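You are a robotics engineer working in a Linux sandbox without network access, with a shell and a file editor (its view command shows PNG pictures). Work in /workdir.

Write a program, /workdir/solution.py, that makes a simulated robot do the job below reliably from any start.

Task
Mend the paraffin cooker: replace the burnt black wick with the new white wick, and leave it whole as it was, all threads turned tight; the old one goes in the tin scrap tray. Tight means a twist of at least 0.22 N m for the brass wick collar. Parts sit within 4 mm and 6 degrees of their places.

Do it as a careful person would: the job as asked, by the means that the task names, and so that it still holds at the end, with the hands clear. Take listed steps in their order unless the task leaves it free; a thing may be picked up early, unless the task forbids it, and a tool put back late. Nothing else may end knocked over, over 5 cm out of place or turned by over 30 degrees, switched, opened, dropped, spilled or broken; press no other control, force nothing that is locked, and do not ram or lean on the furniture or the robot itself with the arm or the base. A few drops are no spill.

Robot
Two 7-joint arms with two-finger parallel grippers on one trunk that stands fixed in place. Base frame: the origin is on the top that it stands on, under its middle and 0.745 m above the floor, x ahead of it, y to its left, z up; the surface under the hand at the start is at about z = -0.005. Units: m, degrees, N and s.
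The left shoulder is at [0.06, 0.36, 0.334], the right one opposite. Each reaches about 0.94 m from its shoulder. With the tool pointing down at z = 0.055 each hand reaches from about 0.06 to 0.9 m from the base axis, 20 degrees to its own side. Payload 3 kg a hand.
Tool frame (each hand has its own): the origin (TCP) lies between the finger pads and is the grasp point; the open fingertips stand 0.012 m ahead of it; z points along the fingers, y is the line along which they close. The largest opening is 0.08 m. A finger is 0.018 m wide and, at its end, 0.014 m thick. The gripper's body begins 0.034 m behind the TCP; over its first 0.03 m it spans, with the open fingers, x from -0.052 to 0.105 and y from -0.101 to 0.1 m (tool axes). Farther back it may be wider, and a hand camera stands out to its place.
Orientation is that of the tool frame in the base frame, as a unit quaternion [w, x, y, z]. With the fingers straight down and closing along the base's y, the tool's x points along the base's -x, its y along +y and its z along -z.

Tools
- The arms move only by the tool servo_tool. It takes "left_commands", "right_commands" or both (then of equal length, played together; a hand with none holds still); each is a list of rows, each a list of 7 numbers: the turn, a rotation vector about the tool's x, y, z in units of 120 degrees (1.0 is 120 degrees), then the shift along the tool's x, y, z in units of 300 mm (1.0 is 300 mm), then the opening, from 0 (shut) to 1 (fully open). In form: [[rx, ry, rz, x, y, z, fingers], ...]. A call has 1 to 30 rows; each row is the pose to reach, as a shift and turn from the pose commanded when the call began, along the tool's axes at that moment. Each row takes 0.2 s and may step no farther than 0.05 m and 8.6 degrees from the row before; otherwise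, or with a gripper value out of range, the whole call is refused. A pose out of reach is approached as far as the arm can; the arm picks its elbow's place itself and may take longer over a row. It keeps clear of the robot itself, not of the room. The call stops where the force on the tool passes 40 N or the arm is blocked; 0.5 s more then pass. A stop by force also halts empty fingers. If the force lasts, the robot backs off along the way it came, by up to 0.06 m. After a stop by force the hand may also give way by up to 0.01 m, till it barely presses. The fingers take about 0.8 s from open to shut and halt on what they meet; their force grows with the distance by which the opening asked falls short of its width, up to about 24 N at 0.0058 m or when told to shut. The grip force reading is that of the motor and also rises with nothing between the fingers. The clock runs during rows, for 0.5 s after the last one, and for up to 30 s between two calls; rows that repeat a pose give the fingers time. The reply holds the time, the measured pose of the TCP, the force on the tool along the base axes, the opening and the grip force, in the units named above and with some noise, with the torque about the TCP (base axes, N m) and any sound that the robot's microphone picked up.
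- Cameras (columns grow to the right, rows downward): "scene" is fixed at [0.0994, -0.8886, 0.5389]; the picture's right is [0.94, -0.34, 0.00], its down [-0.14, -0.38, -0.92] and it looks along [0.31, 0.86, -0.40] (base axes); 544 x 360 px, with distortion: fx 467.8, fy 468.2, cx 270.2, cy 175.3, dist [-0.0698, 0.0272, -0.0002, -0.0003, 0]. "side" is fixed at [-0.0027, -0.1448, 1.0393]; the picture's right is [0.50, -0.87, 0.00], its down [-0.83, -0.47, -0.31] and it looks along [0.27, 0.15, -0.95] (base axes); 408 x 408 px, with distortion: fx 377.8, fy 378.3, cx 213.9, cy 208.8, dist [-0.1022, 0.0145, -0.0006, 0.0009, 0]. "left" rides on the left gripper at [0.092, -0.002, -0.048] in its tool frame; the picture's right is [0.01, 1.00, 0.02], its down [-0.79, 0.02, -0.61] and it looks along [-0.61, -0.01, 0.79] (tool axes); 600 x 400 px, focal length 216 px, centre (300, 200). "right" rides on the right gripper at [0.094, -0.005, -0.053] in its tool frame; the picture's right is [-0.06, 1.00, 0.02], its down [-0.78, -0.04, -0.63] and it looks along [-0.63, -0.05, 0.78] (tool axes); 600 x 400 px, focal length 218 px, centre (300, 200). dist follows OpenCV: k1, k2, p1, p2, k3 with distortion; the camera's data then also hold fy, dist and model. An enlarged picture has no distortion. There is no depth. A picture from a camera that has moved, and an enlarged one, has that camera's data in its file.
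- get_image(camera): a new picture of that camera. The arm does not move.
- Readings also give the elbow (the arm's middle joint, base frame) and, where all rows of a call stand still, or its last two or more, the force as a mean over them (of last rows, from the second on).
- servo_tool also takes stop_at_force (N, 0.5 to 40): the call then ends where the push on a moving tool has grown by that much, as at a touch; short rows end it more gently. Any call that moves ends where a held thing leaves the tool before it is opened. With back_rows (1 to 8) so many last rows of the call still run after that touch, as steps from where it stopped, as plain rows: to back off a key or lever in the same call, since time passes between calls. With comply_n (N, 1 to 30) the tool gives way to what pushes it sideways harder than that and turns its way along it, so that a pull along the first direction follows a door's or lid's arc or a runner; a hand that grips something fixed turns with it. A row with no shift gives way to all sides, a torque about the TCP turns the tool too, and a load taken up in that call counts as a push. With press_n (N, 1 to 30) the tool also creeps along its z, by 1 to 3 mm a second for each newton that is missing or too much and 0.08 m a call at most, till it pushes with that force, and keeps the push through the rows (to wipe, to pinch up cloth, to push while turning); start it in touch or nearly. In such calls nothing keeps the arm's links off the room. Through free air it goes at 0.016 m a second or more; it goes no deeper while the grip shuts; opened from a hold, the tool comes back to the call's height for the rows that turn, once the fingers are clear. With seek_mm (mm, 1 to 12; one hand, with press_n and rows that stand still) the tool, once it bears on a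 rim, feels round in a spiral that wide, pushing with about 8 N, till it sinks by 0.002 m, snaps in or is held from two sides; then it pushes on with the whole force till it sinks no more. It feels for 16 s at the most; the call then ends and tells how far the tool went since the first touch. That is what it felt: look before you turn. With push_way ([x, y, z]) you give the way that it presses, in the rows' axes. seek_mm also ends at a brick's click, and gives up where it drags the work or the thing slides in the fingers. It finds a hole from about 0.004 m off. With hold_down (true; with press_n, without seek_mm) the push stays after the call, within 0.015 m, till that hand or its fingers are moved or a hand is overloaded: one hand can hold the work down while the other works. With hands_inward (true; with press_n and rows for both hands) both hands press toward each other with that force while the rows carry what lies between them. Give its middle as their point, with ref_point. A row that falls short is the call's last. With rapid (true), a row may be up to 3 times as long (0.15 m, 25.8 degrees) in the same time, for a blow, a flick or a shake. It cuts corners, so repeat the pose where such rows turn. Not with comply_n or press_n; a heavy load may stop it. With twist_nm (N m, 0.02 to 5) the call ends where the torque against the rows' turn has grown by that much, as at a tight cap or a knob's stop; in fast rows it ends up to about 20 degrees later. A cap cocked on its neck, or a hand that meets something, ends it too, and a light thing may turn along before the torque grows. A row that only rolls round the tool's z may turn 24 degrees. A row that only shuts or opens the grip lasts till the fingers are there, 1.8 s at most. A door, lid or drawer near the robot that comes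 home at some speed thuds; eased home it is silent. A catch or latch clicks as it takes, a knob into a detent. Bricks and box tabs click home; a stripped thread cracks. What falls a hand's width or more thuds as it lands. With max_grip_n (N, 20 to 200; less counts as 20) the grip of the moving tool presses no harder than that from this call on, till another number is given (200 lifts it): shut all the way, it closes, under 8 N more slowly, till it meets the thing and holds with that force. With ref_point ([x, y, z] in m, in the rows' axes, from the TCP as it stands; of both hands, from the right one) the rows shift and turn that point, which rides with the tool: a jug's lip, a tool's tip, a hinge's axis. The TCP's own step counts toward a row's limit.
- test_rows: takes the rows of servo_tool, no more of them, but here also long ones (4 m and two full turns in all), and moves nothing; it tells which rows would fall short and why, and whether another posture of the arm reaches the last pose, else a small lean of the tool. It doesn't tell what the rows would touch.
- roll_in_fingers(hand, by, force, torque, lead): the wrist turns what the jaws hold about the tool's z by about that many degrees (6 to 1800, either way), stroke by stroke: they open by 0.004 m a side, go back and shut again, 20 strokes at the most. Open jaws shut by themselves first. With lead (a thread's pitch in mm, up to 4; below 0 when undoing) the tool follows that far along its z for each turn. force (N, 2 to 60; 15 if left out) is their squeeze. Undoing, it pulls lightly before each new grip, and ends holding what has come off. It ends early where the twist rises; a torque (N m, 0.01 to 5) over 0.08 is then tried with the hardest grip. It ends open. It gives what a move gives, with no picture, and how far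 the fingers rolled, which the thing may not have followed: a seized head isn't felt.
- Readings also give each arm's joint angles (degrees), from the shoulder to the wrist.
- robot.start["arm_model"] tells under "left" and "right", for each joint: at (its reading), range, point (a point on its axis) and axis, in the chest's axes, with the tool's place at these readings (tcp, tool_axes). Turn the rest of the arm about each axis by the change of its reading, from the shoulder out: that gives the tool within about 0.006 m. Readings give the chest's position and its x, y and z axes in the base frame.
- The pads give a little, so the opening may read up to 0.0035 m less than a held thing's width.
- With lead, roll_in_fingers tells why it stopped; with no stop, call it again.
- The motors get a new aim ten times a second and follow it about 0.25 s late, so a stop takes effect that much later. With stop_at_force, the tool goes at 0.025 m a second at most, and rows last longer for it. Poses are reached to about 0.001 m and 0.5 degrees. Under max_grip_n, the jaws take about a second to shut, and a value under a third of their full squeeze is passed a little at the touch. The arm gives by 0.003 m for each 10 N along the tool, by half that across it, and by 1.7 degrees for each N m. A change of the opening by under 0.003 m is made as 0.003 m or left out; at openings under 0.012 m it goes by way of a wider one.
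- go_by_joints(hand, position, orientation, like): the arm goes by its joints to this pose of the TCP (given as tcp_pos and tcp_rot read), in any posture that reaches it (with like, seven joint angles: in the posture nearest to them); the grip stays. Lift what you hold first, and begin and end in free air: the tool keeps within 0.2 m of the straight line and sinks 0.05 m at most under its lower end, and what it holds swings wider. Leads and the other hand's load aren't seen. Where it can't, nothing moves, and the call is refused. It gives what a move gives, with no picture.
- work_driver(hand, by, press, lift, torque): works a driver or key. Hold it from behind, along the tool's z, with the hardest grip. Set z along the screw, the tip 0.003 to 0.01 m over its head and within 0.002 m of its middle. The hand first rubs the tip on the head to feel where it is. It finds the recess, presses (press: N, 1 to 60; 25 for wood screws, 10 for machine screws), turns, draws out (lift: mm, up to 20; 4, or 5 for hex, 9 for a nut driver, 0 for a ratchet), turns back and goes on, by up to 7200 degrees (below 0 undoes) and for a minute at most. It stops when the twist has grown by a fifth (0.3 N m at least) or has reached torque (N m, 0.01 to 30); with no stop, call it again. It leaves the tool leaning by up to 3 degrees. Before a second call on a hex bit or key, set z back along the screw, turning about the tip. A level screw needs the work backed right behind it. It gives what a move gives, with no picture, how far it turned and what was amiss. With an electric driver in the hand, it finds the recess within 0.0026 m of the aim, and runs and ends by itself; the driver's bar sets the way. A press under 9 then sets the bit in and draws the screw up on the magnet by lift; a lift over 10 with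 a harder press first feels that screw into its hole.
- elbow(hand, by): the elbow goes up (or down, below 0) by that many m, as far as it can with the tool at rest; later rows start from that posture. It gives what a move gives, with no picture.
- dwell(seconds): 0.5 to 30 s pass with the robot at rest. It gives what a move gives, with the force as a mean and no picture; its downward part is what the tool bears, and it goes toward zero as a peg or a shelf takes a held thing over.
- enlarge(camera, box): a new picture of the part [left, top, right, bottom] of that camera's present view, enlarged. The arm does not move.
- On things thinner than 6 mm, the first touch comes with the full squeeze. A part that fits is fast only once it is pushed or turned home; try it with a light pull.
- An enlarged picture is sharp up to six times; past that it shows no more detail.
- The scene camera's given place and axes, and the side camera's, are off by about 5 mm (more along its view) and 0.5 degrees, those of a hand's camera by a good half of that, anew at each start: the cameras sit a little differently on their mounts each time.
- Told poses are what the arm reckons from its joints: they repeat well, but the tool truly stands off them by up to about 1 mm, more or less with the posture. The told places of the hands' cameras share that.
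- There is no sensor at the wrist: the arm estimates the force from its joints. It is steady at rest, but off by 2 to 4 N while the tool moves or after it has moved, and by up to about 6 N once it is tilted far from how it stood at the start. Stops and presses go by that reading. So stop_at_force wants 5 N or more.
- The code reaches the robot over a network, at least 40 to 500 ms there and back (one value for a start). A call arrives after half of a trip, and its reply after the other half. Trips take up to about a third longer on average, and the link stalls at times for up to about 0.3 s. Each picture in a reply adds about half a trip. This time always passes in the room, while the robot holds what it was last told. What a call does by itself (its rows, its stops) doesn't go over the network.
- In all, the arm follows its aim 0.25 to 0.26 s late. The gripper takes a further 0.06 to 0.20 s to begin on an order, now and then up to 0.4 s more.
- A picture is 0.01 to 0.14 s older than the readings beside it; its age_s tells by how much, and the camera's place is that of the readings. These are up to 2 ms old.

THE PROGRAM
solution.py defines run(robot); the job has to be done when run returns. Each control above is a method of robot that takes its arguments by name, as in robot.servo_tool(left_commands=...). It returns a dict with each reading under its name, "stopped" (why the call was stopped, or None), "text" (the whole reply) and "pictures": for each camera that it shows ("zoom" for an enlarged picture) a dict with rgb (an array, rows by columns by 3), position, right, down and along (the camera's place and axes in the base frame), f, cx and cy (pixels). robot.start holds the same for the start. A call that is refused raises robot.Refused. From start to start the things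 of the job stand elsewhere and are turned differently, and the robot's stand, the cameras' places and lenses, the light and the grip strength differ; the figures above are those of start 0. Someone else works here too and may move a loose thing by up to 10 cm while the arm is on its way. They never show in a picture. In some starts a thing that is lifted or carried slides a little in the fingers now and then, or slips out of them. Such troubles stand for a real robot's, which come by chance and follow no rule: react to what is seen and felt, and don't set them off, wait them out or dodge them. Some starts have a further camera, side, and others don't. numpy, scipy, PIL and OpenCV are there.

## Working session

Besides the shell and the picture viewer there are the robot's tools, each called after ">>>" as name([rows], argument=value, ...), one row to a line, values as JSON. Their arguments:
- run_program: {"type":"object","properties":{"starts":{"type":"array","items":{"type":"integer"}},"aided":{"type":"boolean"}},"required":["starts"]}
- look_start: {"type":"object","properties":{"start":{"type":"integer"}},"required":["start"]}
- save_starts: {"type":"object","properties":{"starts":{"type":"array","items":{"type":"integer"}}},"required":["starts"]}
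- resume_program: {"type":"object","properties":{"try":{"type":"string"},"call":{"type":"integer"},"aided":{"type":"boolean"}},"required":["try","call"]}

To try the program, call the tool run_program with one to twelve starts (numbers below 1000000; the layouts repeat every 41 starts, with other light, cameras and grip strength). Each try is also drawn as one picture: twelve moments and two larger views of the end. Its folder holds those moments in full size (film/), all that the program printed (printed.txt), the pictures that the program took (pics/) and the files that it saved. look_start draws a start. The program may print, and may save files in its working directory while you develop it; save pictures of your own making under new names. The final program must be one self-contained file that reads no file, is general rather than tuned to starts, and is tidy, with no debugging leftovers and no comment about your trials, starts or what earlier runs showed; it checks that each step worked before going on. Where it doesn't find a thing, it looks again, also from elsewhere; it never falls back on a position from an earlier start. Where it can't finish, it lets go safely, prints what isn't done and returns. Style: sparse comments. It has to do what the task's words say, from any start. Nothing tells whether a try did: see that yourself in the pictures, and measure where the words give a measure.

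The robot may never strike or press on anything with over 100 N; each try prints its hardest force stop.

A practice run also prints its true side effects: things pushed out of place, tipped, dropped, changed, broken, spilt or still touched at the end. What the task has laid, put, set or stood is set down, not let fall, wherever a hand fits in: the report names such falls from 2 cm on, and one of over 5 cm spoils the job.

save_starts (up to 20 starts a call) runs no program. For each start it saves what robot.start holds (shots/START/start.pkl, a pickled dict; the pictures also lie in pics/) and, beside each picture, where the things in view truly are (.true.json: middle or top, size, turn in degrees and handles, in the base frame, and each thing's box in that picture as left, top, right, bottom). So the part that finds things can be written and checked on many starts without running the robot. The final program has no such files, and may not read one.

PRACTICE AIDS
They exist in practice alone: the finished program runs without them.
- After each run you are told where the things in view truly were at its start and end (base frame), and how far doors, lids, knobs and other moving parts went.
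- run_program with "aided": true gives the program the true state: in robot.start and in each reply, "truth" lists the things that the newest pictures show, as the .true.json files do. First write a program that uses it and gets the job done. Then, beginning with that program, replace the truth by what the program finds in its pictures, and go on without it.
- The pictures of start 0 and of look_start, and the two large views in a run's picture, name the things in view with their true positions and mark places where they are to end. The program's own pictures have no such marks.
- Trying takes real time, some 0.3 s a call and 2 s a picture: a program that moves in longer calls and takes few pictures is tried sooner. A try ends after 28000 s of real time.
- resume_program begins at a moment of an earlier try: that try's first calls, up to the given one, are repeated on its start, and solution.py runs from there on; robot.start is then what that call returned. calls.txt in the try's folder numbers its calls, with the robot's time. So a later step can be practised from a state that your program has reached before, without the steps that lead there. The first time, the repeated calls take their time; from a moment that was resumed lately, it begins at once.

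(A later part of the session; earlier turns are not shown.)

```bash
cd /workdir && cat src/f_plan.py
```

```text
# ---------------------------------------------------------------- planning

class Bench:
    """What stands where, and how the arms get about among it."""

    def __init__(self, arms):
        self.arms, self.arm = arms, arms[-1]
        self.parts = cooker_parts()
        self.stand, self.spreader, self.casing, _, _, self.collar, self.burnt, self.wick = self.parts
        self.wick.seated = False
        self.tank, self.fittings, self.tray = Body(TANK), Body(FITTINGS), Body(TRAY, shift(z=-1), folds=2)
        self.leaflet, self.edges, self.shunned, self.missing, self.booked = None, [], [], [], {}
        self.load, self.grip, self.heading, self.caution = None, None, None, 1

    @property
    def level(self):
        return self.tank.pose[2, 3]

    @property
    def built(self):
        return [self.tank, self.fittings] + [part for part in self.parts if part.seated]

    def seat(self, part):
        return self.tank.pose @ shift(z=part.metres(part.seat)) @ rot("z", part.yaw)

    def move_cooker(self, pose):
        """Its height is the measure of the table's, so the loose things follow in that."""
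        change, rise, built = pose @ inv(self.tank.pose), shift(z=pose[2, 3] - self.level), self.built
        for body in (self.tank, self.fittings, self.tray, *self.parts):
            body.pose = (change if body in built else rise) @ body.pose

    def whole(self, body):
        """A thing with all that is fixed to it, and what may hide it."""
        members = self.built if body is self.tank else [body]
        return joined(*members) if body is self.tank else body, self.covers(*members)

    def put(self, body, found):
        if body is self.tank:
            self.move_cooker(found.pose)
        body.pose, body.scale = found.pose, found.scale

    def aboard(self, part):
        return bool(norm(self.tank.local(part.middle)[:2]) < 45)

    def covers(self, *but):
        """What may hide a thing from a camera."""
        bodies = [self.tank, self.fittings, *self.parts, self.tray, self.leaflet, Body(MOUNTS)]
        return [body for body in bodies if body not in but]

    def obstacles(self, but=None):
        """Bodies, each with the berth to give it."""
        return ([(part.solid, 0.002 if part.seated else 0.008) for part in self.parts if part is not but]
                + [(body, 0.002) for body in (self.tank, self.fittings, self.tray) if body is not but]
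                + [(self.leaflet, 0.015), (Body(MOUNTS), 0.008)])

    def inside(self, points, beyond=(0, 0, 0)):
        return np.min([distance + extra - points @ normal for (normal, distance), extra in zip(self.edges, beyond)], 0)

    def room(self, arm, poses, opening, but=None, grip=None):
        """How far the arm keeps from all but one part, up to 0.03 m; with a grip, it carries that part."""
        points = place(poses, hand_points(opening))
        if grip is not None:
            load = place(poses, but.at(inv(grip)).skin)
            points = np.hstack([points, load, load - 0.02 * self.caution * UP])
        links, girth = arm.links(poses)
        bodies = self.obstacles(but) + [(body, 0.02) for other in self.arms if other is not arm for body in other.idle]
        gaps = [self.inside(points, OVERHANG), (self.inside(links, OVERHANG) - girth) / 2,
                3 * (points[..., 2] - self.level), links[..., 2] - self.level - girth]
        for body, berth in bodies:
            berth *= self.caution
            gaps += [body.gap(points, berth + 0.03) - berth, body.gap(links, 0.15) - girth - berth]
        return np.min([gap.min(1) for gap in gaps], 0)

    def route(self, arm, start, goal, part=None, grip=None):
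        """Legs (pose, bulge) that lead from start to goal over and round the things."""
        ends, hand = np.array([start, goal]), (part.opening if part else WIDE, part, grip)
        at_ends, slack = self.room(arm, ends, *hand) - 0.001, min(arm.posture(ends)[3].min(), 0)
        if at_ends[1] < -0.01:
            return None

        @functools.lru_cache(maxsize=None)
        def margin(leg, height, bulge):
            """The least room on a leg, leaving out what can't be helped near the ends."""
            a, b = (start, raised(start, height), raised(goal, height), goal)[leg:leg + 2]
            length = abs(arm.polar(a) - arm.polar(b)) @ [1, 0.009, 1, 0.002, 0.002, 0.002] + abs(bulge)
            poses = arm.between(a, b, np.linspace(0, 1, int(length / 0.025) + 2), bulge)
            if arm.posture(poses)[3].min() < slack - 0.008:
                return -1
            room = self.room(arm, poses, *hand)
            gone = norm(poses[:, None, :2, 3] - ends[:, :2, 3])
            return room[room < (at_ends + 0.1 * gone).min(1)].min(initial=1)

        ways = itertools.product(np.arange(ends[:, 2, 3].min(), 0.6, 0.025), span(0.15, 0.05), (0.015, 0.007, 0))
        for height, bulge, need in sorted(ways, key=lambda w: w[0] + abs(w[1]) / 2 - 20 * w[2]):
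            if min(margin(0, height, 0), margin(2, height, 0)) >= 0 and margin(1, height, bulge) >= need:
                return [(raised(start, height), 0), (raised(goal, height), bulge), (goal, 0)]

    def detour(self, goal):
        """A route for the arm at work, by way of an easy pose if need be."""
        arm, load = self.arm, (self.load, self.grip)
        legs = self.route(arm, arm.pose, goal, *load)
        for reach, share in itertools.product((0.42, 0.32, 0.52), (0.5, 0, 1)):
            if legs is None:
                _, angle, _, yaw, *_ = arm.polar(arm.pose) * (1 - share) + arm.polar(goal) * share
                via = shift(*arm.shoulder + reach * way(angle) + 0.06 * UP) @ facing(yaw)
                first, second = self.route(arm, arm.pose, via, *load), self.route(arm, via, goal, *load)
                legs = first and second and first + second
        return legs

    def workable(self, arm, part, poses, costs, rise, least=0.0):
        """The tool poses from which the hand can rise straight up, as (cost, index), cheapest first."""
        corners = hand_points(part.opening)[ConvexHull(hand_points(part.opening)).vertices]
        index = np.flatnonzero((poses[:, 2, :3] @ corners.T).min(1) + poses[:, 2, 3] > self.level + 0.0015)
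        poses = poses[index]
        slack = np.minimum(arm.posture(poses)[3], arm.posture(shift(z=rise + 0.03) @ poses)[3])
        slack -= np.where((part is self.collar) & (poses[:, 2, 3] > self.level + 0.05), 0.02, 0.004) + least
        costs = costs[index] + 8 * np.maximum(0.025 - slack, 0)
        for shy, T in self.shunned:
            costs += 0.3 * (shy is arm) * np.exp(-norm((poses - T)[:, :2, 3]) / 0.1 - norm((poses - T)[:, :3, 0]))
        order, found = np.array([k for k in np.argsort(costs) if slack[k] > 0]), []
        for i in range(0, min(len(order), 1500), 24):
            some, room = order[i:i + 24], 1
            for z in (0, rise / 2, rise, rise + 0.03):
                room = np.minimum(room, self.room(arm, shift(z=z) @ poses[some], part.opening, part))
                some, room = some[room > least], room[room > least]
            found = sorted(found + list(zip(costs[some] + 15 * np.maximum(0.015 - room, 0), index[some])))
            while found and found[0][0] <= costs[order[i + 24:1500]].min(initial=np.inf):
                yield found.pop(0)

    def plan(self, part, places, costs, tilts=None):
        """The best arm, grip and goal. The places are poses for the part or, with tilts, spots to set it on."""
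        exact, lift = tilts is None, part.rise(self.aboard(part))
        if not len(places):
            return None
        if self.load:
            choices, lifted = [(0, self.arm, self.grip)], part.pose
        else:
            grips, dislike = part.grips()
            lifted = shift(z=lift) @ part.pose
            choices = [(cost + 0.05 * (arm is not self.arm), arm, grips[k]) for arm in self.arms
                       for cost, k in self.workable(arm, part, part.pose @ grips, dislike, lift)]
        if not exact:
            falls = [min(abs(a), 80 + abs(abs(a) - part.rests[1])) for a in tilts]
            costs = np.add.outer(costs, np.array(falls) / 25).ravel()
        best, plan, tried, goals, rise = np.inf, None, set(), places, part.rise(self.aboard(part.at(places[0])))
        for cost, arm, grip in sorted(choices, key=lambda choice: choice[0]):
            kind = (arm, *np.round(inv(grip)[:3, 2:], 3).ravel())
            if cost + costs.min() >= best or (kind in tried and not exact):
                continue
            tried.add(kind)
            if not exact:
                ways = turns("y", tilts) @ rot("z", 90 - bearing(grip[:, 1]))
                goals = (places[:, None] @ part.laid(ways)).reshape(-1, 4, 4)
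            some, totals = goals[cost + costs < best - 0.02], (cost + costs)[cost + costs < best - 0.02]
            totals += abs(arm.posture(some @ grip)[2] - arm.posture(lifted @ grip)[2]) / 1500
            ends = self.workable(arm, part, some @ grip, totals, rise, 0 if exact or part is self.burnt else 0.004)
            for total, k in itertools.islice(ends, 0, 40, 8):
                if total < best and self.route(arm, lifted @ grip, shift(z=rise) @ some[k] @ grip, part, grip):
                    best, plan = total, (arm, grip, some[k])
                if total >= best:
                    break
        return plan

    def spots(self, step, margin, but=None):
        """Places on the bare table."""
        spots = grid(np.arange(0.02, 0.9, step), np.arange(-0.9, 0.9, step), [self.level])
        spots = spots[self.inside(spots) > margin]
        return spots[np.min([body.gap(spots + 0.012 * UP, 0.2) for body, _ in self.obstacles(but)], 0) > margin]

    def parking(self, part):
        """New places on the table where the part has room round it, and their costs."""
        spots = self.spots(0.04 if part.awkward else 0.025, part.radius + 0.02, part)
        tall, low = 0.13 if part.shape.skin[:, 2].max() > 40 else 0.07, part.awkward or part in self.parts[4:]

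        def short(distance, gaps):
            return np.maximum(part.radius + distance - gaps, 0)

        fixed = [body.gap(spots + 0.012 * UP, 0.3) for body in self.covers(*self.parts)]
        costs = 0.3 * norm(spots - part.pose[:3, 3]) + 1.5 * np.maximum(0.22 - spots[:, 0], 0)
        costs += (1.5 + 3.5 * low) * short(0.17, np.min(fixed + [self.inside(spots, (1, 0, 0.05))], 0))
        costs += 8 * short(0.09, np.minimum(self.inside(spots), spots[:, 0]))
        costs += 20 * short(0.15, norm(spots - self.tank.pose[:3, 3]))
        for other in {self.tray, *self.parts} - {part, *self.built}:
            gaps = norm((spots - other.middle)[:, :2])
            costs += 2 * short(0.13, gaps - other.radius) + 4 * short(0.05, gaps - other.radius)
            costs += 20 * short(tall, gaps) * (other is self.tray or not other.away)
        for other, place in self.booked.items():
            costs += 4 * short(tall + 0.07, norm(spots - place)) * (other is not part and self.burnt.seated)
        costs += sum(norm((spots - place)[:, :2]) < 0.05 for place in part.places)
        if part.awkward and tilt(part.pose) > 120:
            spots, costs = np.vstack([spots, spots + 0.014 * UP]), np.r_[costs, costs + 0.7]
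        return turned(shifts(spots), costs, 24)

    def book(self):
        """Keep good places for the collar and the inner sleeve, which come off last and need the most room."""
        for part in self.parts[:6]:
            part.pose = shift(z=-1)
        for part in self.parts[5:3:-1]:
            part.pose = self.seat(part)
            part.pose = self.choose(part, None)[-1]
            self.booked[part] = part.pose[:3, 3]
        for part in self.parts[:6]:
            part.pose = self.seat(part)

    def goals(self, part, base):
        """Places, costs and tilts for plan()."""
        if base is self.tank:
            poses, costs = turned(self.seat(part)[None], [0.5 * (part is not self.wick)], part.folds or 24)
            return poses, costs * (np.arange(len(costs)) > 0) * (not part.awkward)
        if base is self.tray:
            spots = grid(span(0.018, 0.018), span(0.01, 0.01), [0.0035, 0.015])
            tilts = np.r_[part.rests, -part.rests[1]] if part.awkward else [0]
            return *turned(self.tray.pose @ shifts(spots), norm(spots * [10, 10, 60]), 24), tilts
        return *self.parking(part), part.safe_tilts() if tilt(part.pose) > 30 else [0]

    def staging(self, part, base):
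        """Poses on the table from which a hand can take the part to its base, found by planning backward."""
        pose, found = part.pose, []
        nearest = min(self.arms, key=lambda arm: norm(arm.shoulder - part.middle))
        for part.awkward in (False, True)[:1 + (tilt(pose) > 30 and part is not self.collar)]:
            places, costs = self.parking(part)
            costs += norm((places[:, :3, 3] - nearest.shoulder)[:, :2]) > 0.72
            part.pose = self.goals(part, base)[0][0]
            for _ in range(4 if part.awkward else 8):
                plan = self.plan(part, places, costs, [part.rests[1], -part.rests[1]] if part.awkward else [0])
                if not plan:
                    break
                found.append(plan[2])
                costs += 50 * (norm(places[:, :2, 3] - part.at(plan[2]).middle[:2]) < 0.045)
            part.pose = pose
        return turned(np.reshape(found, (-1, 4, 4)), 0.03 * np.arange(len(found)), part.folds or 24)

    def moves(self, part, base):
        """What might be moved where, and by what kind of grip, to bring the part nearer its base; best first."""
        kinds = [part.awkward] if self.load else [False, True]
        for part.awkward in kinds:
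            if base and not (part.awkward and part is self.collar):
                yield part, base, self.goals(part, base)
        if base and not self.load:
            goals = self.staging(part, base)
            for part.awkward in kinds:
                yield part, None, goals
        for part.awkward in kinds:
            yield part, None, self.goals(part, None)
        for other in sorted(self.parts[:6], key=lambda other: norm(other.middle - part.middle)):
            if other.away and not self.load and norm(other.middle - part.middle) < other.radius + 0.13:
                other.awkward = False
                yield from [(other, None, self.goals(other, None))] * (len(other.places) < 3)

    def choose(self, part, base):
        """The first move that a hand can make, with a narrower berth if need be."""
        part.away = False
        for self.caution in (1, 0.2):
            for mover, target, goals in self.moves(part, base):
                plan = self.plan(mover, *goals)
                if plan:
                    return mover, target, *plan
        raise Trouble(f"no hand can move the {part.name}")

    def vantage(self, point, distance, but, seen):
        """A tool pose that shows the point, unlike those it was seen from."""
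        arm = self.arm
        poses = np.array([facing(yaw, pitch) for yaw in range(0, 360, 15) for pitch in (0, 18, 36)] * 3)
        extra = np.repeat([0, 0.06, 0.12], len(poses) // 3)
        cameras = poses @ arm.mount
        poses[:, :3, 3] = point - cameras[:, :3, 3] - (distance + extra[:, None]) * cameras[:, :3, 2]
        _, _, roll, slack = arm.posture(poses)
        costs = 3 * extra + abs(roll - arm.posture(arm.pose)[2]) / 1000
        for T in seen:
            costs += np.maximum(80 - norm(turn_of(inv(T) @ poses)), 0) / 100
        costs += np.any([body.hides((poses @ arm.mount)[:, :3, 3], point) for body in self.covers(*but)], 0)
        for k in np.argsort(costs):
            if (slack[k] > 0.025 and self.room(arm, poses[k:k + 1], WIDE, self.load, self.grip)[0] > 0.015
                    and self.route(arm, arm.pose, poses[k], self.load, self.grip)):
                return poses[k]

    def resting_pose(self, arm):
        angles = np.sign(arm.shoulder[1]) * np.arange(50, -25, -10)
        poses = np.array([shift(*arm.shoulder + 0.3 * way(a) + 0.26 * UP) @ facing(a) for a in angles])
        return poses[np.argmax(np.minimum(self.room(arm, poses, WIDE), 0.01))]

    def swing(self, point):
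        """The widest run of yaws through which the hand can turn round the collar."""
        arm, collar = self.arm, self.collar
        yaws = bearing(point - arm.shoulder) - arm.mid_roll + span(120, 10)
        poses = np.array([shift(*point + 0.002 * UP) @ facing(yaw) for yaw in yaws])
        runs, count = ndimage.label((arm.posture(poses)[3] > 0) & (self.room(arm, poses, collar.opening, collar) > 0))
        yaws = max((yaws[runs == k + 1] for k in range(count)), key=len, default=[])
        if len(yaws) < 4:
            raise Trouble("the hand has no room to turn the collar")
        return yaws[max(len(yaws) - 21, 0) // 2:][:21]


def turned(poses, costs, count):
    """Each pose at so many turns about its axis."""
    poses = poses[:, None] @ turns("z", np.arange(count) * 360 / count)
    return poses.reshape(-1, 4, 4), np.repeat(costs, count).astype(float)
```

```bash
cd /workdir && cat src/a_geom.py src/b_models.py
```

```text
"""Mend the paraffin cooker: take it apart, swap the wick and build it up again.

Things are found by fitting solid models to the edges in the hand cameras' pictures.
Poses are 4x4 matrices in the base frame; models are in mm at scale 1.
"""
import contextlib
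import copy
import functools
import itertools

import cv2
import numpy as np
from scipy import ndimage
from scipy.spatial import ConvexHull
from scipy.spatial.transform import Rotation

UP = np.array([0.0, 0.0, 1.0])
WIDE = 0.08
TOP = -0.005
LEAD = 0.00175
SURE = 0.42  # the share of an outline that must show for a thing to count as seen
OVERHANG = (0.2, 0.0, 0.1)  # how far an arm may pass the table's right, far and left edges


class Trouble(Exception):
    """A step can't be done."""


    """A step went otherwise than planned; the arguments are things to look for."""


class Lost(Again):
    """The part isn't in the fingers."""


# ---------------------------------------------------------------- geometry

def rot(axis, degrees):
    c, s = np.cos(np.radians(degrees)), np.sin(np.radians(degrees))
    i, j = {"x": (1, 2), "y": (2, 0), "z": (0, 1)}[axis]
    T = np.eye(4)
    T[i, i], T[i, j], T[j, i], T[j, j] = c, -s, s, c
    return T


def shift(x=0.0, y=0.0, z=0.0):
    T = np.eye(4)
    T[:3, 3] = x, y, z
    return T


def turn(vector):
    T = np.eye(4)
    T[:3, :3] = cv2.Rodrigues(np.radians(np.asarray(vector, float)))[0]
    return T


def turn_of(T):
    return Rotation.from_matrix(T[..., :3, :3]).as_rotvec(degrees=True)


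def about(point, T):
    return shift(*point) @ T @ shift(*-np.asarray(point))


def inv(T):
    return np.linalg.inv(T)


def apply(T, points):
    return np.asarray(points, float) @ T[:3, :3].T + T[:3, 3]


def norm(v):
    return np.linalg.norm(v, axis=-1)


def dot(a, b):
    return (a * b).sum(-1)


def apart(A, B):
    """How far two poses differ, a degree counting as a millimetre."""
    return norm((A - B)[:3, 3]) + norm(turn_of(inv(A) @ B)) / 1000


def unit(v):
    return v / np.maximum(norm(v), 1e-12)[..., None]


def wrap(angle, period=360.0):
    return (angle + period / 2) % period - period / 2


def bearing(v):
    return float(np.degrees(np.arctan2(v[1], v[0])))


def way(degrees):
    a = np.radians(degrees)
    return np.stack([np.cos(a), np.sin(a), 0 * a], -1)


def tilt(T):
    return float(np.degrees(np.arccos(np.clip(T[2, 2], -1, 1))))


def raised(T, height):
    return shift(z=max(height - T[2, 3], 0)) @ T


def grid(*axes):
    return np.stack(np.meshgrid(*axes, indexing="ij"), -1).reshape(-1, len(axes))


def span(reach, step):
    n = int(np.ceil(reach / step - 1e-9))
    return np.arange(-n, n + 1) * step


def shifts(offsets):
    moves = np.tile(np.eye(4), (len(offsets), 1, 1))
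    moves[:, :offsets.shape[1], 3] = offsets
    return moves


def turns(axis, angles):
    return np.array([rot(axis, angle) for angle in angles])


def place(poses, points):
    """The points at each of many poses."""
    return points @ np.swapaxes(poses[..., :3, :3], -1, -2) + poses[..., None, :3, 3]


def thinned(points, pace):
    return points[np.unique(np.round(points / pace), axis=0, return_index=True)[1]]


# ---------------------------------------------------------------- models

class Shape:
    """Upright rings (r_in, r_out, z0, z1[, x, y]), boxes (pose, half sizes) and rods (a, b, r).

    marks (r, z) add or take away circular edges; lines (a, b), if given, are the only edges.
    """

    def __init__(self, rings=(), boxes=(), rods=(), marks=(), lines=(), pace=2.5):
        self.rings = [tuple(r) + (0.0, 0.0)[:6 - len(r)] for r in rings]
        self.boxes = [(T, inv(T), np.array(half, float)) for T, half in boxes]
        self.rods = [(np.array(a, float), np.array(b, float), r) for a, b, r in rods]
        self.pace = pace
        edges, circles = [np.zeros((0, 6))], {(r, z, 0.0, 0.0) for r, z in marks}
        for r_in, r_out, z0, z1, x, y in self.rings:
            circles ^= {(r, z, x, y) for r in (r_in, r_out) if r for z in (z0, z1)}
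        for r, z, x, y in sorted(circles):
            a = np.linspace(0, 360, int(np.clip(6.3 * r / pace, 16, 110)), endpoint=False)
            edges.append(np.hstack([r * way(a) + [x, y, z], way(a + 90)]))
        if not lines:
            lines = [apply(T, pair) for T, _, half in self.boxes
                     for pair in itertools.combinations(grid(*[(-h, h) for h in half]), 2)
                     if np.count_nonzero(pair[0] - pair[1]) == 1]
        self.edges = np.vstack(edges + [self.line(*np.array(pair, float)) for pair in lines])

    def line(self, a, b):
        n = int(norm(b - a) / self.pace) - 1
        t = (np.arange(n)[:, None] + 1) / max(n + 1, 1)
        return np.hstack([a + t * (b - a), np.tile(unit(b - a), (len(t), 1))])

    def outline(self, eye):
        """Points and tangents of the edges and silhouettes, as seen from eye."""
        found = [self.edges]
        for _, r, z0, z1, x, y in self.rings:
            to_eye = eye[:2] - [x, y]
            if norm(to_eye) > 1.3 * r:
                for side in (-1, 1):
                    p = r * way(bearing(to_eye) + side * np.degrees(np.arccos(r / norm(to_eye))))
                    found.append(self.line(p + [x, y, z0], p + [x, y, z1]))
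        for a, b, r in self.rods:
            line, aside = self.line(a, b), np.r_[r * unit(np.cross(b - a, eye - a)), 0, 0, 0]
            found += [line + aside, line - aside]
        return np.vstack(found)

    def hides(self, points, eye, skin=0.3):
        """Which of the lines from points to eye run through the shape."""
        d = eye - points
        d = np.where(np.abs(d) < 1e-9, 1e-9, d)
        hit = np.zeros(len(points), bool)
        flat = dot(d[:, :2], d[:, :2])
        for r_in, r_out, z0, z1, x, y in self.rings:
            q = points[:, :2] - [x, y]
            middle = -dot(q, d[:, :2]) / flat
            miss = dot(q, q) - middle ** 2 * flat
            outer = np.sqrt(np.maximum((r_out - skin) ** 2 - miss, 0) / flat)
            inner = np.sqrt(np.maximum((r_in + skin) ** 2 - miss, 0) / flat) * (r_in > 0)
            ta, tb = (z0 + skin - points[:, 2]) / d[:, 2], (z1 - skin - points[:, 2]) / d[:, 2]
            lo = np.maximum(np.maximum(np.minimum(ta, tb), middle - outer), 0)
            hi = np.minimum(np.minimum(np.maximum(ta, tb), middle + outer), 1)
            hit |= (lo < hi) & ((lo < middle - inner) | (hi > middle + inner))
        for _, back, half in self.boxes:
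            q, e = apply(back, points), d @ back[:3, :3].T
            e = np.where(np.abs(e) < 1e-9, 1e-9, e)
            ta, tb = (skin - half - q) / e, (half - skin - q) / e
            hit |= np.maximum(np.minimum(ta, tb).max(1), 0) < np.minimum(np.maximum(ta, tb).min(1), 1)
        for a, b, r in self.rods:
            e, w = b - a, a - points
            de, dd, we, wd = d @ e, dot(d, d), w @ e, dot(w, d)
            det = np.maximum(dd * (e @ e) - de ** 2, 1e-9)
            t, s = (wd * (e @ e) - we * de) / det, (wd * de - we * dd) / det
            miss = norm(w + s[:, None] * e - t[:, None] * d)
            hit |= (miss < r - skin) & (t > 0) & (t < 1) & (abs(s - 0.5) < 0.53)
        return hit

    def gap(self, points):
        """The distance of points from the shape, below zero inside."""
        def outside(*over):
            return np.sqrt(sum(np.maximum(v, 0) ** 2 for v in over)) + np.minimum(np.max(over, 0), 0)

        gaps = []
        for r_in, r_out, z0, z1, x, y in self.rings:
            r, z = np.hypot(points[:, 0] - x, points[:, 1] - y), points[:, 2]
            gaps.append(outside(np.maximum(r - r_out, (r_in or -r_out) - r), np.maximum(z - z1, z0 - z)))
        for _, back, half in self.boxes:
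            gaps.append(outside(*(abs(apply(back, points)) - half).T))
        for a, b, r in self.rods:
            t = np.clip((points - a) @ (b - a) / dot(b - a, b - a), 0, 1)
            gaps.append(norm(points - a - t[:, None] * (b - a)) - r)
        return np.min(gaps, 0)

    def surface(self, pace):
        """Points spread over the outside."""
        def steps(a, b):
            return np.linspace(a, b, int(np.ceil(np.linalg.norm(b - a) / pace)) + 1)

        found = []
        for _, r, z0, z1, x, y in self.rings:
            found += [r * way(np.arange(0, 360, 15 if r > 30 else 30)) + [x, y, z] for z in steps(z0, z1)]
        for T, _, half in self.boxes:
            points = grid(*[steps(-h, h) for h in half])
            found.append(apply(T, points[np.any(abs(points) == half, 1)]))
        for a, b, r in self.rods:
            found += [steps(a, b) + r * side for side in (-UP, unit((a + b) * [1, 1, 0]))]
        return np.vstack(found)

    def skin(self):
        return self.surface(6 * self.pace)


class Group:
    """Shapes fixed to each other; members are (shape, pose in mm)."""

    def __init__(self, members):
        self.members = [(shape, T, inv(T)) for shape, T in members]
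        self.skin = np.vstack([apply(T, shape.skin) for shape, T in members])

    def outline(self, eye):
        found = [(shape.outline(apply(back, eye)), T) for shape, T, back in self.members]
        return np.vstack([np.hstack([apply(T, e[:, :3]), e[:, 3:] @ T[:3, :3].T]) for e, T in found])

    def hides(self, points, eye):
        return np.any([shape.hides(apply(back, points), apply(back, eye)) for shape, _, back in self.members], 0)


class Body:
    """A shape in the room. It looks the same in so many folds of a turn; 0 is round."""

    def __init__(self, shape, pose=np.eye(4), scale=1.0, folds=1):
        self.shape, self.pose, self.scale, self.folds = shape, pose, scale, folds

    def at(self, pose):
        moved = copy.copy(self)
        moved.pose = pose
        return moved

    def world(self, points):
        return apply(self.pose, np.asarray(points) * self.scale / 1000)

    def local(self, points):
        return apply(inv(self.pose), points) * 1000 / self.scale

    def hides(self, points, eye):
        return self.shape.hides(self.local(points), self.local(eye))

    @property
    def skin(self):
        return self.world(self.shape.skin)

    @property
    def middle(self):
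        return self.world(UP * self.shape.skin[:, 2].max() / 2)

    @property
    def radius(self):
        return norm(self.shape.skin[:, :2]).max() * self.scale / 1000

    def laid(self, ways):
        """Poses at these turns with its middle over the origin and its lowest point at 0."""
        own = self.at(np.eye(4))
        offsets = place(ways, own.middle[None])[:, 0]
        offsets[:, 2] = place(ways, own.skin)[..., 2].min(1)
        return shifts(-offsets) @ ways

    def gap(self, points, most=0.1):
        """Distances of points from the body, cut off at most."""
        q, k = self.local(points), self.scale / 1000
        slack = most / k + max([r for _, _, r in self.shape.rods], default=0)
        near = np.all((q > self.shape.skin.min(0) - slack) & (q < self.shape.skin.max(0) + slack), -1)
        gaps = np.full(near.shape, most)
        gaps[near] = np.minimum(self.shape.gap(q[near]) * k, most)
        return gaps


def joined(first, *rest):
    """Bodies of one scale as a single body with the first one's pose."""
    members = [(body.shape, inv(first.pose) @ body.pose) for body in (first, *rest)]
    for _, T in members:
        T[:3, 3] *= 1000 / first.scale
    return Body(Group(members), first.pose, first.scale)


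def block(x0, x1, y0, y1, z0, z1, frame=np.eye(4)):
    return (frame @ shift((x0 + x1) / 2, (y0 + y1) / 2, (z0 + z1) / 2),
            (abs(x1 - x0) / 2, abs(y1 - y0) / 2, abs(z1 - z0) / 2))


def fins(count, r0, r1, thick, z0, z1):
    return [block(r0, r1, -thick / 2, thick / 2, z0, z1, rot("z", 360 * k / count)) for k in range(count)]


def hoop(r, z, wire):
    return [(r * way(a) + z * UP, r * way(a + 22.5) + z * UP, wire) for a in np.arange(0, 360, 22.5)]


def fingers(width, e=0.0):
    w = width * 500
    finger = [block(-9 - e, 9 + e, w - e / 3, w + 14 + e, -7, 12 + e),
              block(-10.5 - e, 10.5 + e, -3.5 - e, 3 + e, -26, 2, shift(0, w + 12, -5) @ rot("x", 35)),
              block(-11 - e, 11 + e, w + 15 - e, w + 28 + e, -40, -21 + e)]
    return [(rot("z", a) @ T, half) for T, half in finger for a in (0, 180)]


def hand_shape(width):
    """What of the hand its own camera sees."""
    return Shape(boxes=[block(-52, 31, -101, 101, -100, -35), *fingers(width, 1)], pace=50)


@functools.lru_cache(maxsize=None)
def hand_points(width):
    return np.vstack([thinned(HAND.skin, 9), thinned(Shape(boxes=fingers(width), pace=50).surface(14), 4)]) / 1000


HAND = Shape(boxes=[block(-33, 33, -103, 103, -110, -34), block(-52, -33, -25, 25, -90, -36),
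                    block(33, 75, -8, 8, -100, -58), block(75, 113, -16, 16, -80, -37),
                    block(-36, 36, -92, -54, -152, -115)], pace=3.2)
PADS = Shape(boxes=fingers(WIDE), pace=1, lines=[np.array(line) * [1, s, 1] for s in (-1, 1) for line in (
    [(9, 49.15, -5.7), (9, 49.15, 9.5)], [(9, 54.2, -5.7), (9, 54.2, 9.5)], [(9, 40, 9.5), (9, 54.2, 9.5)],
    [(9, 40, -5.7), (9, 49.15, -5.7)], [(-9, 40, -5.15), (-9, 49.15, -5.15)])])
COOKER = Shape([(0, 99.4, 0, 48.2), (92, 99.4, 48.2, 57.1), (33.7, 37.8, 74.8, 141.4), (0, 27.8, 74.8, 147.5),
                (78, 83, 164, 168.5)], marks=[(99.4, 0)])
FACE = rot("x", 60)
LEAFLET = Shape(
    boxes=[block(-210, 210, 0, 305, -30, 0, FACE), block(-210, 210, 100, 195, 0, 160)],
    lines=[apply(FACE, [(-210, y, 0), (210, y, 0)]) for y in (0, 96, 186, 274, 305)]
    + [apply(FACE, [(x, y, 0), (x, 274, 0)]) for x, y in ((-210, 0), (-101, 96), (0, 0), (101, 96), (210, 0))],
    pace=9)
TRAY = Shape(
    boxes=[block(-58, 58, -48, 48, 0, 3), block(-58, -55, -48, 48, 0, 24), block(55, 58, -48, 48, 0, 24),
           block(-58, 58, -48, -45, 0, 24), block(-58, 58, 45, 48, 0, 24)],
    lines=[line for s in (-1, 1) for line in (
        [(-48, 47 * s, 24), (48, 47 * s, 24)], [(57 * s, -38, 24), (57 * s, 38, 24)],
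        [(-48, 48 * s, 4), (48, 48 * s, 4)], [(58 * s, -38, 4), (58 * s, 38, 4)])])
TANK = Shape([(0, 99.4, 0, 48.2), (92, 99.4, 48.2, 57.1), (0, 23.6, 48.2, 57.1), (12.2, 15.4, 57.1, 89.5)],
             marks=[(99.4, 0)])
CAP = (45.5, -45.5, 60.2)
FITTINGS = Shape([(0, 12.2, 48.2, CAP[2], *CAP[:2])], rods=[((79, -79, 34), (85.5, -85.5, 34), 13)])
STAND = Shape(boxes=fins(4, 17.5, 93.4, 3.4, 120.3, 134.7), pace=4,
              rods=hoop(81.4, 118.1, 2.4) + hoop(89, 3.6, 2.7)
              + [(89 * way(a) + 3.6 * UP, 80.7 * way(a) + 118.1 * UP, 2.4) for a in range(0, 360, 90)])
STAND_HULL = Shape([(0, 93, 0, 134.7)])
SPREADER = Shape([(0, 13.5, 0, 7.6), (0, 27.8, 7.6, 10.4), (0, 7.5, 10.4, 23.8)], pace=1.8)
CASING = Shape([(33.7, 37.8, 0, 66.6)], fins(2, 37.6, 63.5, 6, 44, 63.4))
OUTER = Shape([(22.6, 40.8, 0, 3), (22.6, 33.1, 3, 9.6), (22.6, 26.3, 9.6, 70.4)],
              marks=[(26.3, 13), (26.3, 66.5)])
INNER = Shape([(0, 11.3, 0, 9), (0, 18.4, 9, 12), (14.5, 18.4, 12, 64.2)],
              marks=[(18.4, 14.5), (18.4, 60.4)], pace=2)
COLLAR = Shape([(24.3, 27.6, 0, 9), (22.1, 27.6, 9, 19.9)])
WICK = Shape([(16, 23.4, 0, 2.4), (16, 20.7, 2.4, 19.7), (16.2, 21, 19.7, 30.2)], marks=[(20.7, 19.7), (16.2, 19.7)],
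             pace=2)
MOUNTS = Shape(
    [(0, 53, -20, 70)] + [(0, r, -20, z, 60, y) for y in (-360, 360) for r, z in ((80, 70), (74, 270))],
    [block(-110, 54, -28, 28, 70, 108)] + [block(-110, x, y - 97, y + 97, -20, z)
                                           for y in (-360, 360) for x, z in ((157, 2), (70, 60))],
    [((-15, 0, 110), (-150, 0, 800), 38)], pace=20)
SURER = {TRAY: 0.65, CASING: 0.6, COLLAR: 0.53, WICK: 0.5, OUTER: 0.5, SPREADER: 0.48}  # in a search, for plain shapes


class Part(Body):
    """A part of the cooker. In mm: its foot's height when seated, the lift that frees it and how much
    of that is a snug fit; hold is the width gripped, how far out and how low the fingertips go; spare
    is the width and the points (radius, height) at which it is gripped when it lies awkwardly."""

    def __init__(self, name, shape, seat, lift, snug, hold, spare, folds=0):
        super().__init__(shape, shift(z=-1), folds=folds)
        self.name, self.seat, self.lift, self.snug, self.hold, self.spare = name, seat, lift, snug, hold, spare
        self.seated, self.away, self.awkward, self.yaw, self.tips = True, False, False, 0.0, hold[2]
        self.places, self.points = [], np.vstack([shape.skin, shape.edges[::2, :3]])
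        tilts = np.arange(-1, 182)
        rising = np.diff(-place(turns("x", tilts), shape.skin - shape.skin.mean(0))[..., 2].min(1)) > 0
        self.rests = tilts[1:-1][~rising[:-1] & rising[1:]]  # the tilts at which it lies still
        self.brinks = tilts[1:-1][rising[:-1] & ~rising[1:]]  # and at which it topples

    def metres(self, mm):
        return mm * self.scale / 1000

    @property
    def thick(self):
        return self.metres((self.spare if self.awkward else self.hold)[0])

    @property
    def opening(self):
        return round(self.thick + (0.011 if self.shape in (COLLAR, WICK) and not self.awkward else 0.016), 3)

    @property
    def depth(self):
        """How far the fingers reach down it, and so how far it can slide in them."""
        return self.metres(45 if self.awkward else self.shape.skin[:, 2].max() - self.tips)

    def rise(self, from_seat=False):
        """The lift that takes the open fingers clear of it, and it clear of its seat."""
        return self.depth + self.metres(self.lift * from_seat) + 0.022

    @property
    def solid(self):
        return Body(STAND_HULL, self.pose, self.scale) if self.shape is STAND else self

    def safe_tilts(self):
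        """Tilts from which it settles upright or on its side when let go."""
        low, high = self.brinks + [10, -10]
        side = [a for a in self.rests[1] + span(20, 10) if a in self.rests or low < a < high]
        return [a for a in span(70, 10) if abs(a) < self.brinks[0] - 12] + side + [-a for a in side]

    def rested(self, level):
        """The same part on a bare top, at the nearest tilt at which it can lie there."""
        lean = tilt(self.pose)
        axis = unit(np.cross(UP, self.pose[:3, 2]))
        T = turn(axis * min(self.rests - lean, key=abs)) @ shift(*-self.pose[:3, 3]) @ self.pose
        return self.at(shift(*self.middle[:2], level) @ self.laid(T[None])[0])

    def nearest(self, others):
        """Its distance from the other bodies, below zero if it sticks in one."""
        points = self.world(self.points)
        return min(other.gap(points, 0.01).min() for other in others)

    def grips(self):
        """Tool poses in the part's axes, and what speaks against each."""
        if self.awkward:
            top = self.skin[:, 2].max()
            backs = (0, 0.005, *{COLLAR: [0.013], WICK: [0.013], SPREADER: [0.008]}.get(self.shape, []))
            spots = [rot("z", yaw) @ shift(0, self.metres(y), self.metres(z))
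                     for yaw in range(0, 360, 15) for out, z in self.spare[1:] for y in {out, -out}]
            leans = [(facing(0, pitch) @ shift(z=-back), 30 * back + max(-pitch, 0) / 200)
                     for pitch in range(-180, 180, 5) for back in backs]
            found = [(spot @ lean, cost) for spot in spots if (self.pose @ spot)[2, 3] > top - 0.05 for lean, cost in leans]
        else:
            out, pitches = self.hold[1], [0] if self.shape is COLLAR else np.arange(-14, 50, 7)
            found = [(rot("z", yaw) @ shift(-self.metres(x), 0, self.metres(self.tips) + way(pitch) @ [0.012, 0.009, 0])
                      @ facing(0, pitch), (pitch / 75) ** 2 + max(-pitch, 0) / 25 + 0.4 * (x != out))
                     for yaw, pitch, x in itertools.product(range(0, 360, 360 // (self.folds or 24)), pitches, {out, -out})]
        points = self.metres(self.points)
        pads, kept = Body(Shape(boxes=fingers(self.opening), pace=50)), []
        for grip, cost in found:
            _, askew, upward = (self.pose @ grip)[2, :3]
            if (upward < -0.2 and abs(askew) < (0.8 if self.folds else 0.52)
                    and Body(HAND, grip).gap(points).min() > 0.003 and pads.at(grip).gap(points).min() > 0):
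                kept.append((grip, cost + abs(askew)))
        return np.reshape([grip for grip, _ in kept], (-1, 4, 4)), np.array([cost for _, cost in kept])

    def way_out(self, tool):
        """The direction in which open fingers leave it."""
        across, along = tool[:3, 1], tool[:3, 2]
        return -along if self.shape is CASING and self.awkward else unit(UP - across[2] * across)


def cooker_parts():
    """From the top down, and then the new wick."""
    return [Part("pot stand", STAND, 48.2, 113, 9, (3.4, 30, 117), (5, (81.4, 118), (89, 3.6)), folds=4),
            Part("flame spreader", SPREADER, 137.1, 8, 8, (15, 0, 12), (55.6, (0, 9))),
            Part("casing", CASING, 74.8, 70, 7, (6, -53, 43), (4.6, (35.7, 7), (35.7, 60)), folds=2),
            Part("outer sleeve", OUTER, 71.9, 73, 16, (52.6, 0, 44), (52.6, (0, 25), (0, 42), (0, 60))),
            Part("inner sleeve", INNER, 80.6, 9, 9, (36.8, 0, 36), (36.8, (0, 20), (0, 37), (0, 54))),
            Part("collar", COLLAR, 51.8, 38, 36, (55.2, 0, 2.5), (55.2, (0, 10))),
            Part("burnt wick", WICK, 57.1, 33, 33, (41.4, 0, 12), (41.4, (0, 16))),
            Part("new wick", WICK, 57.1, 33, 33, (41.4, 0, 10), (41.4, (0, 16)))]
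```

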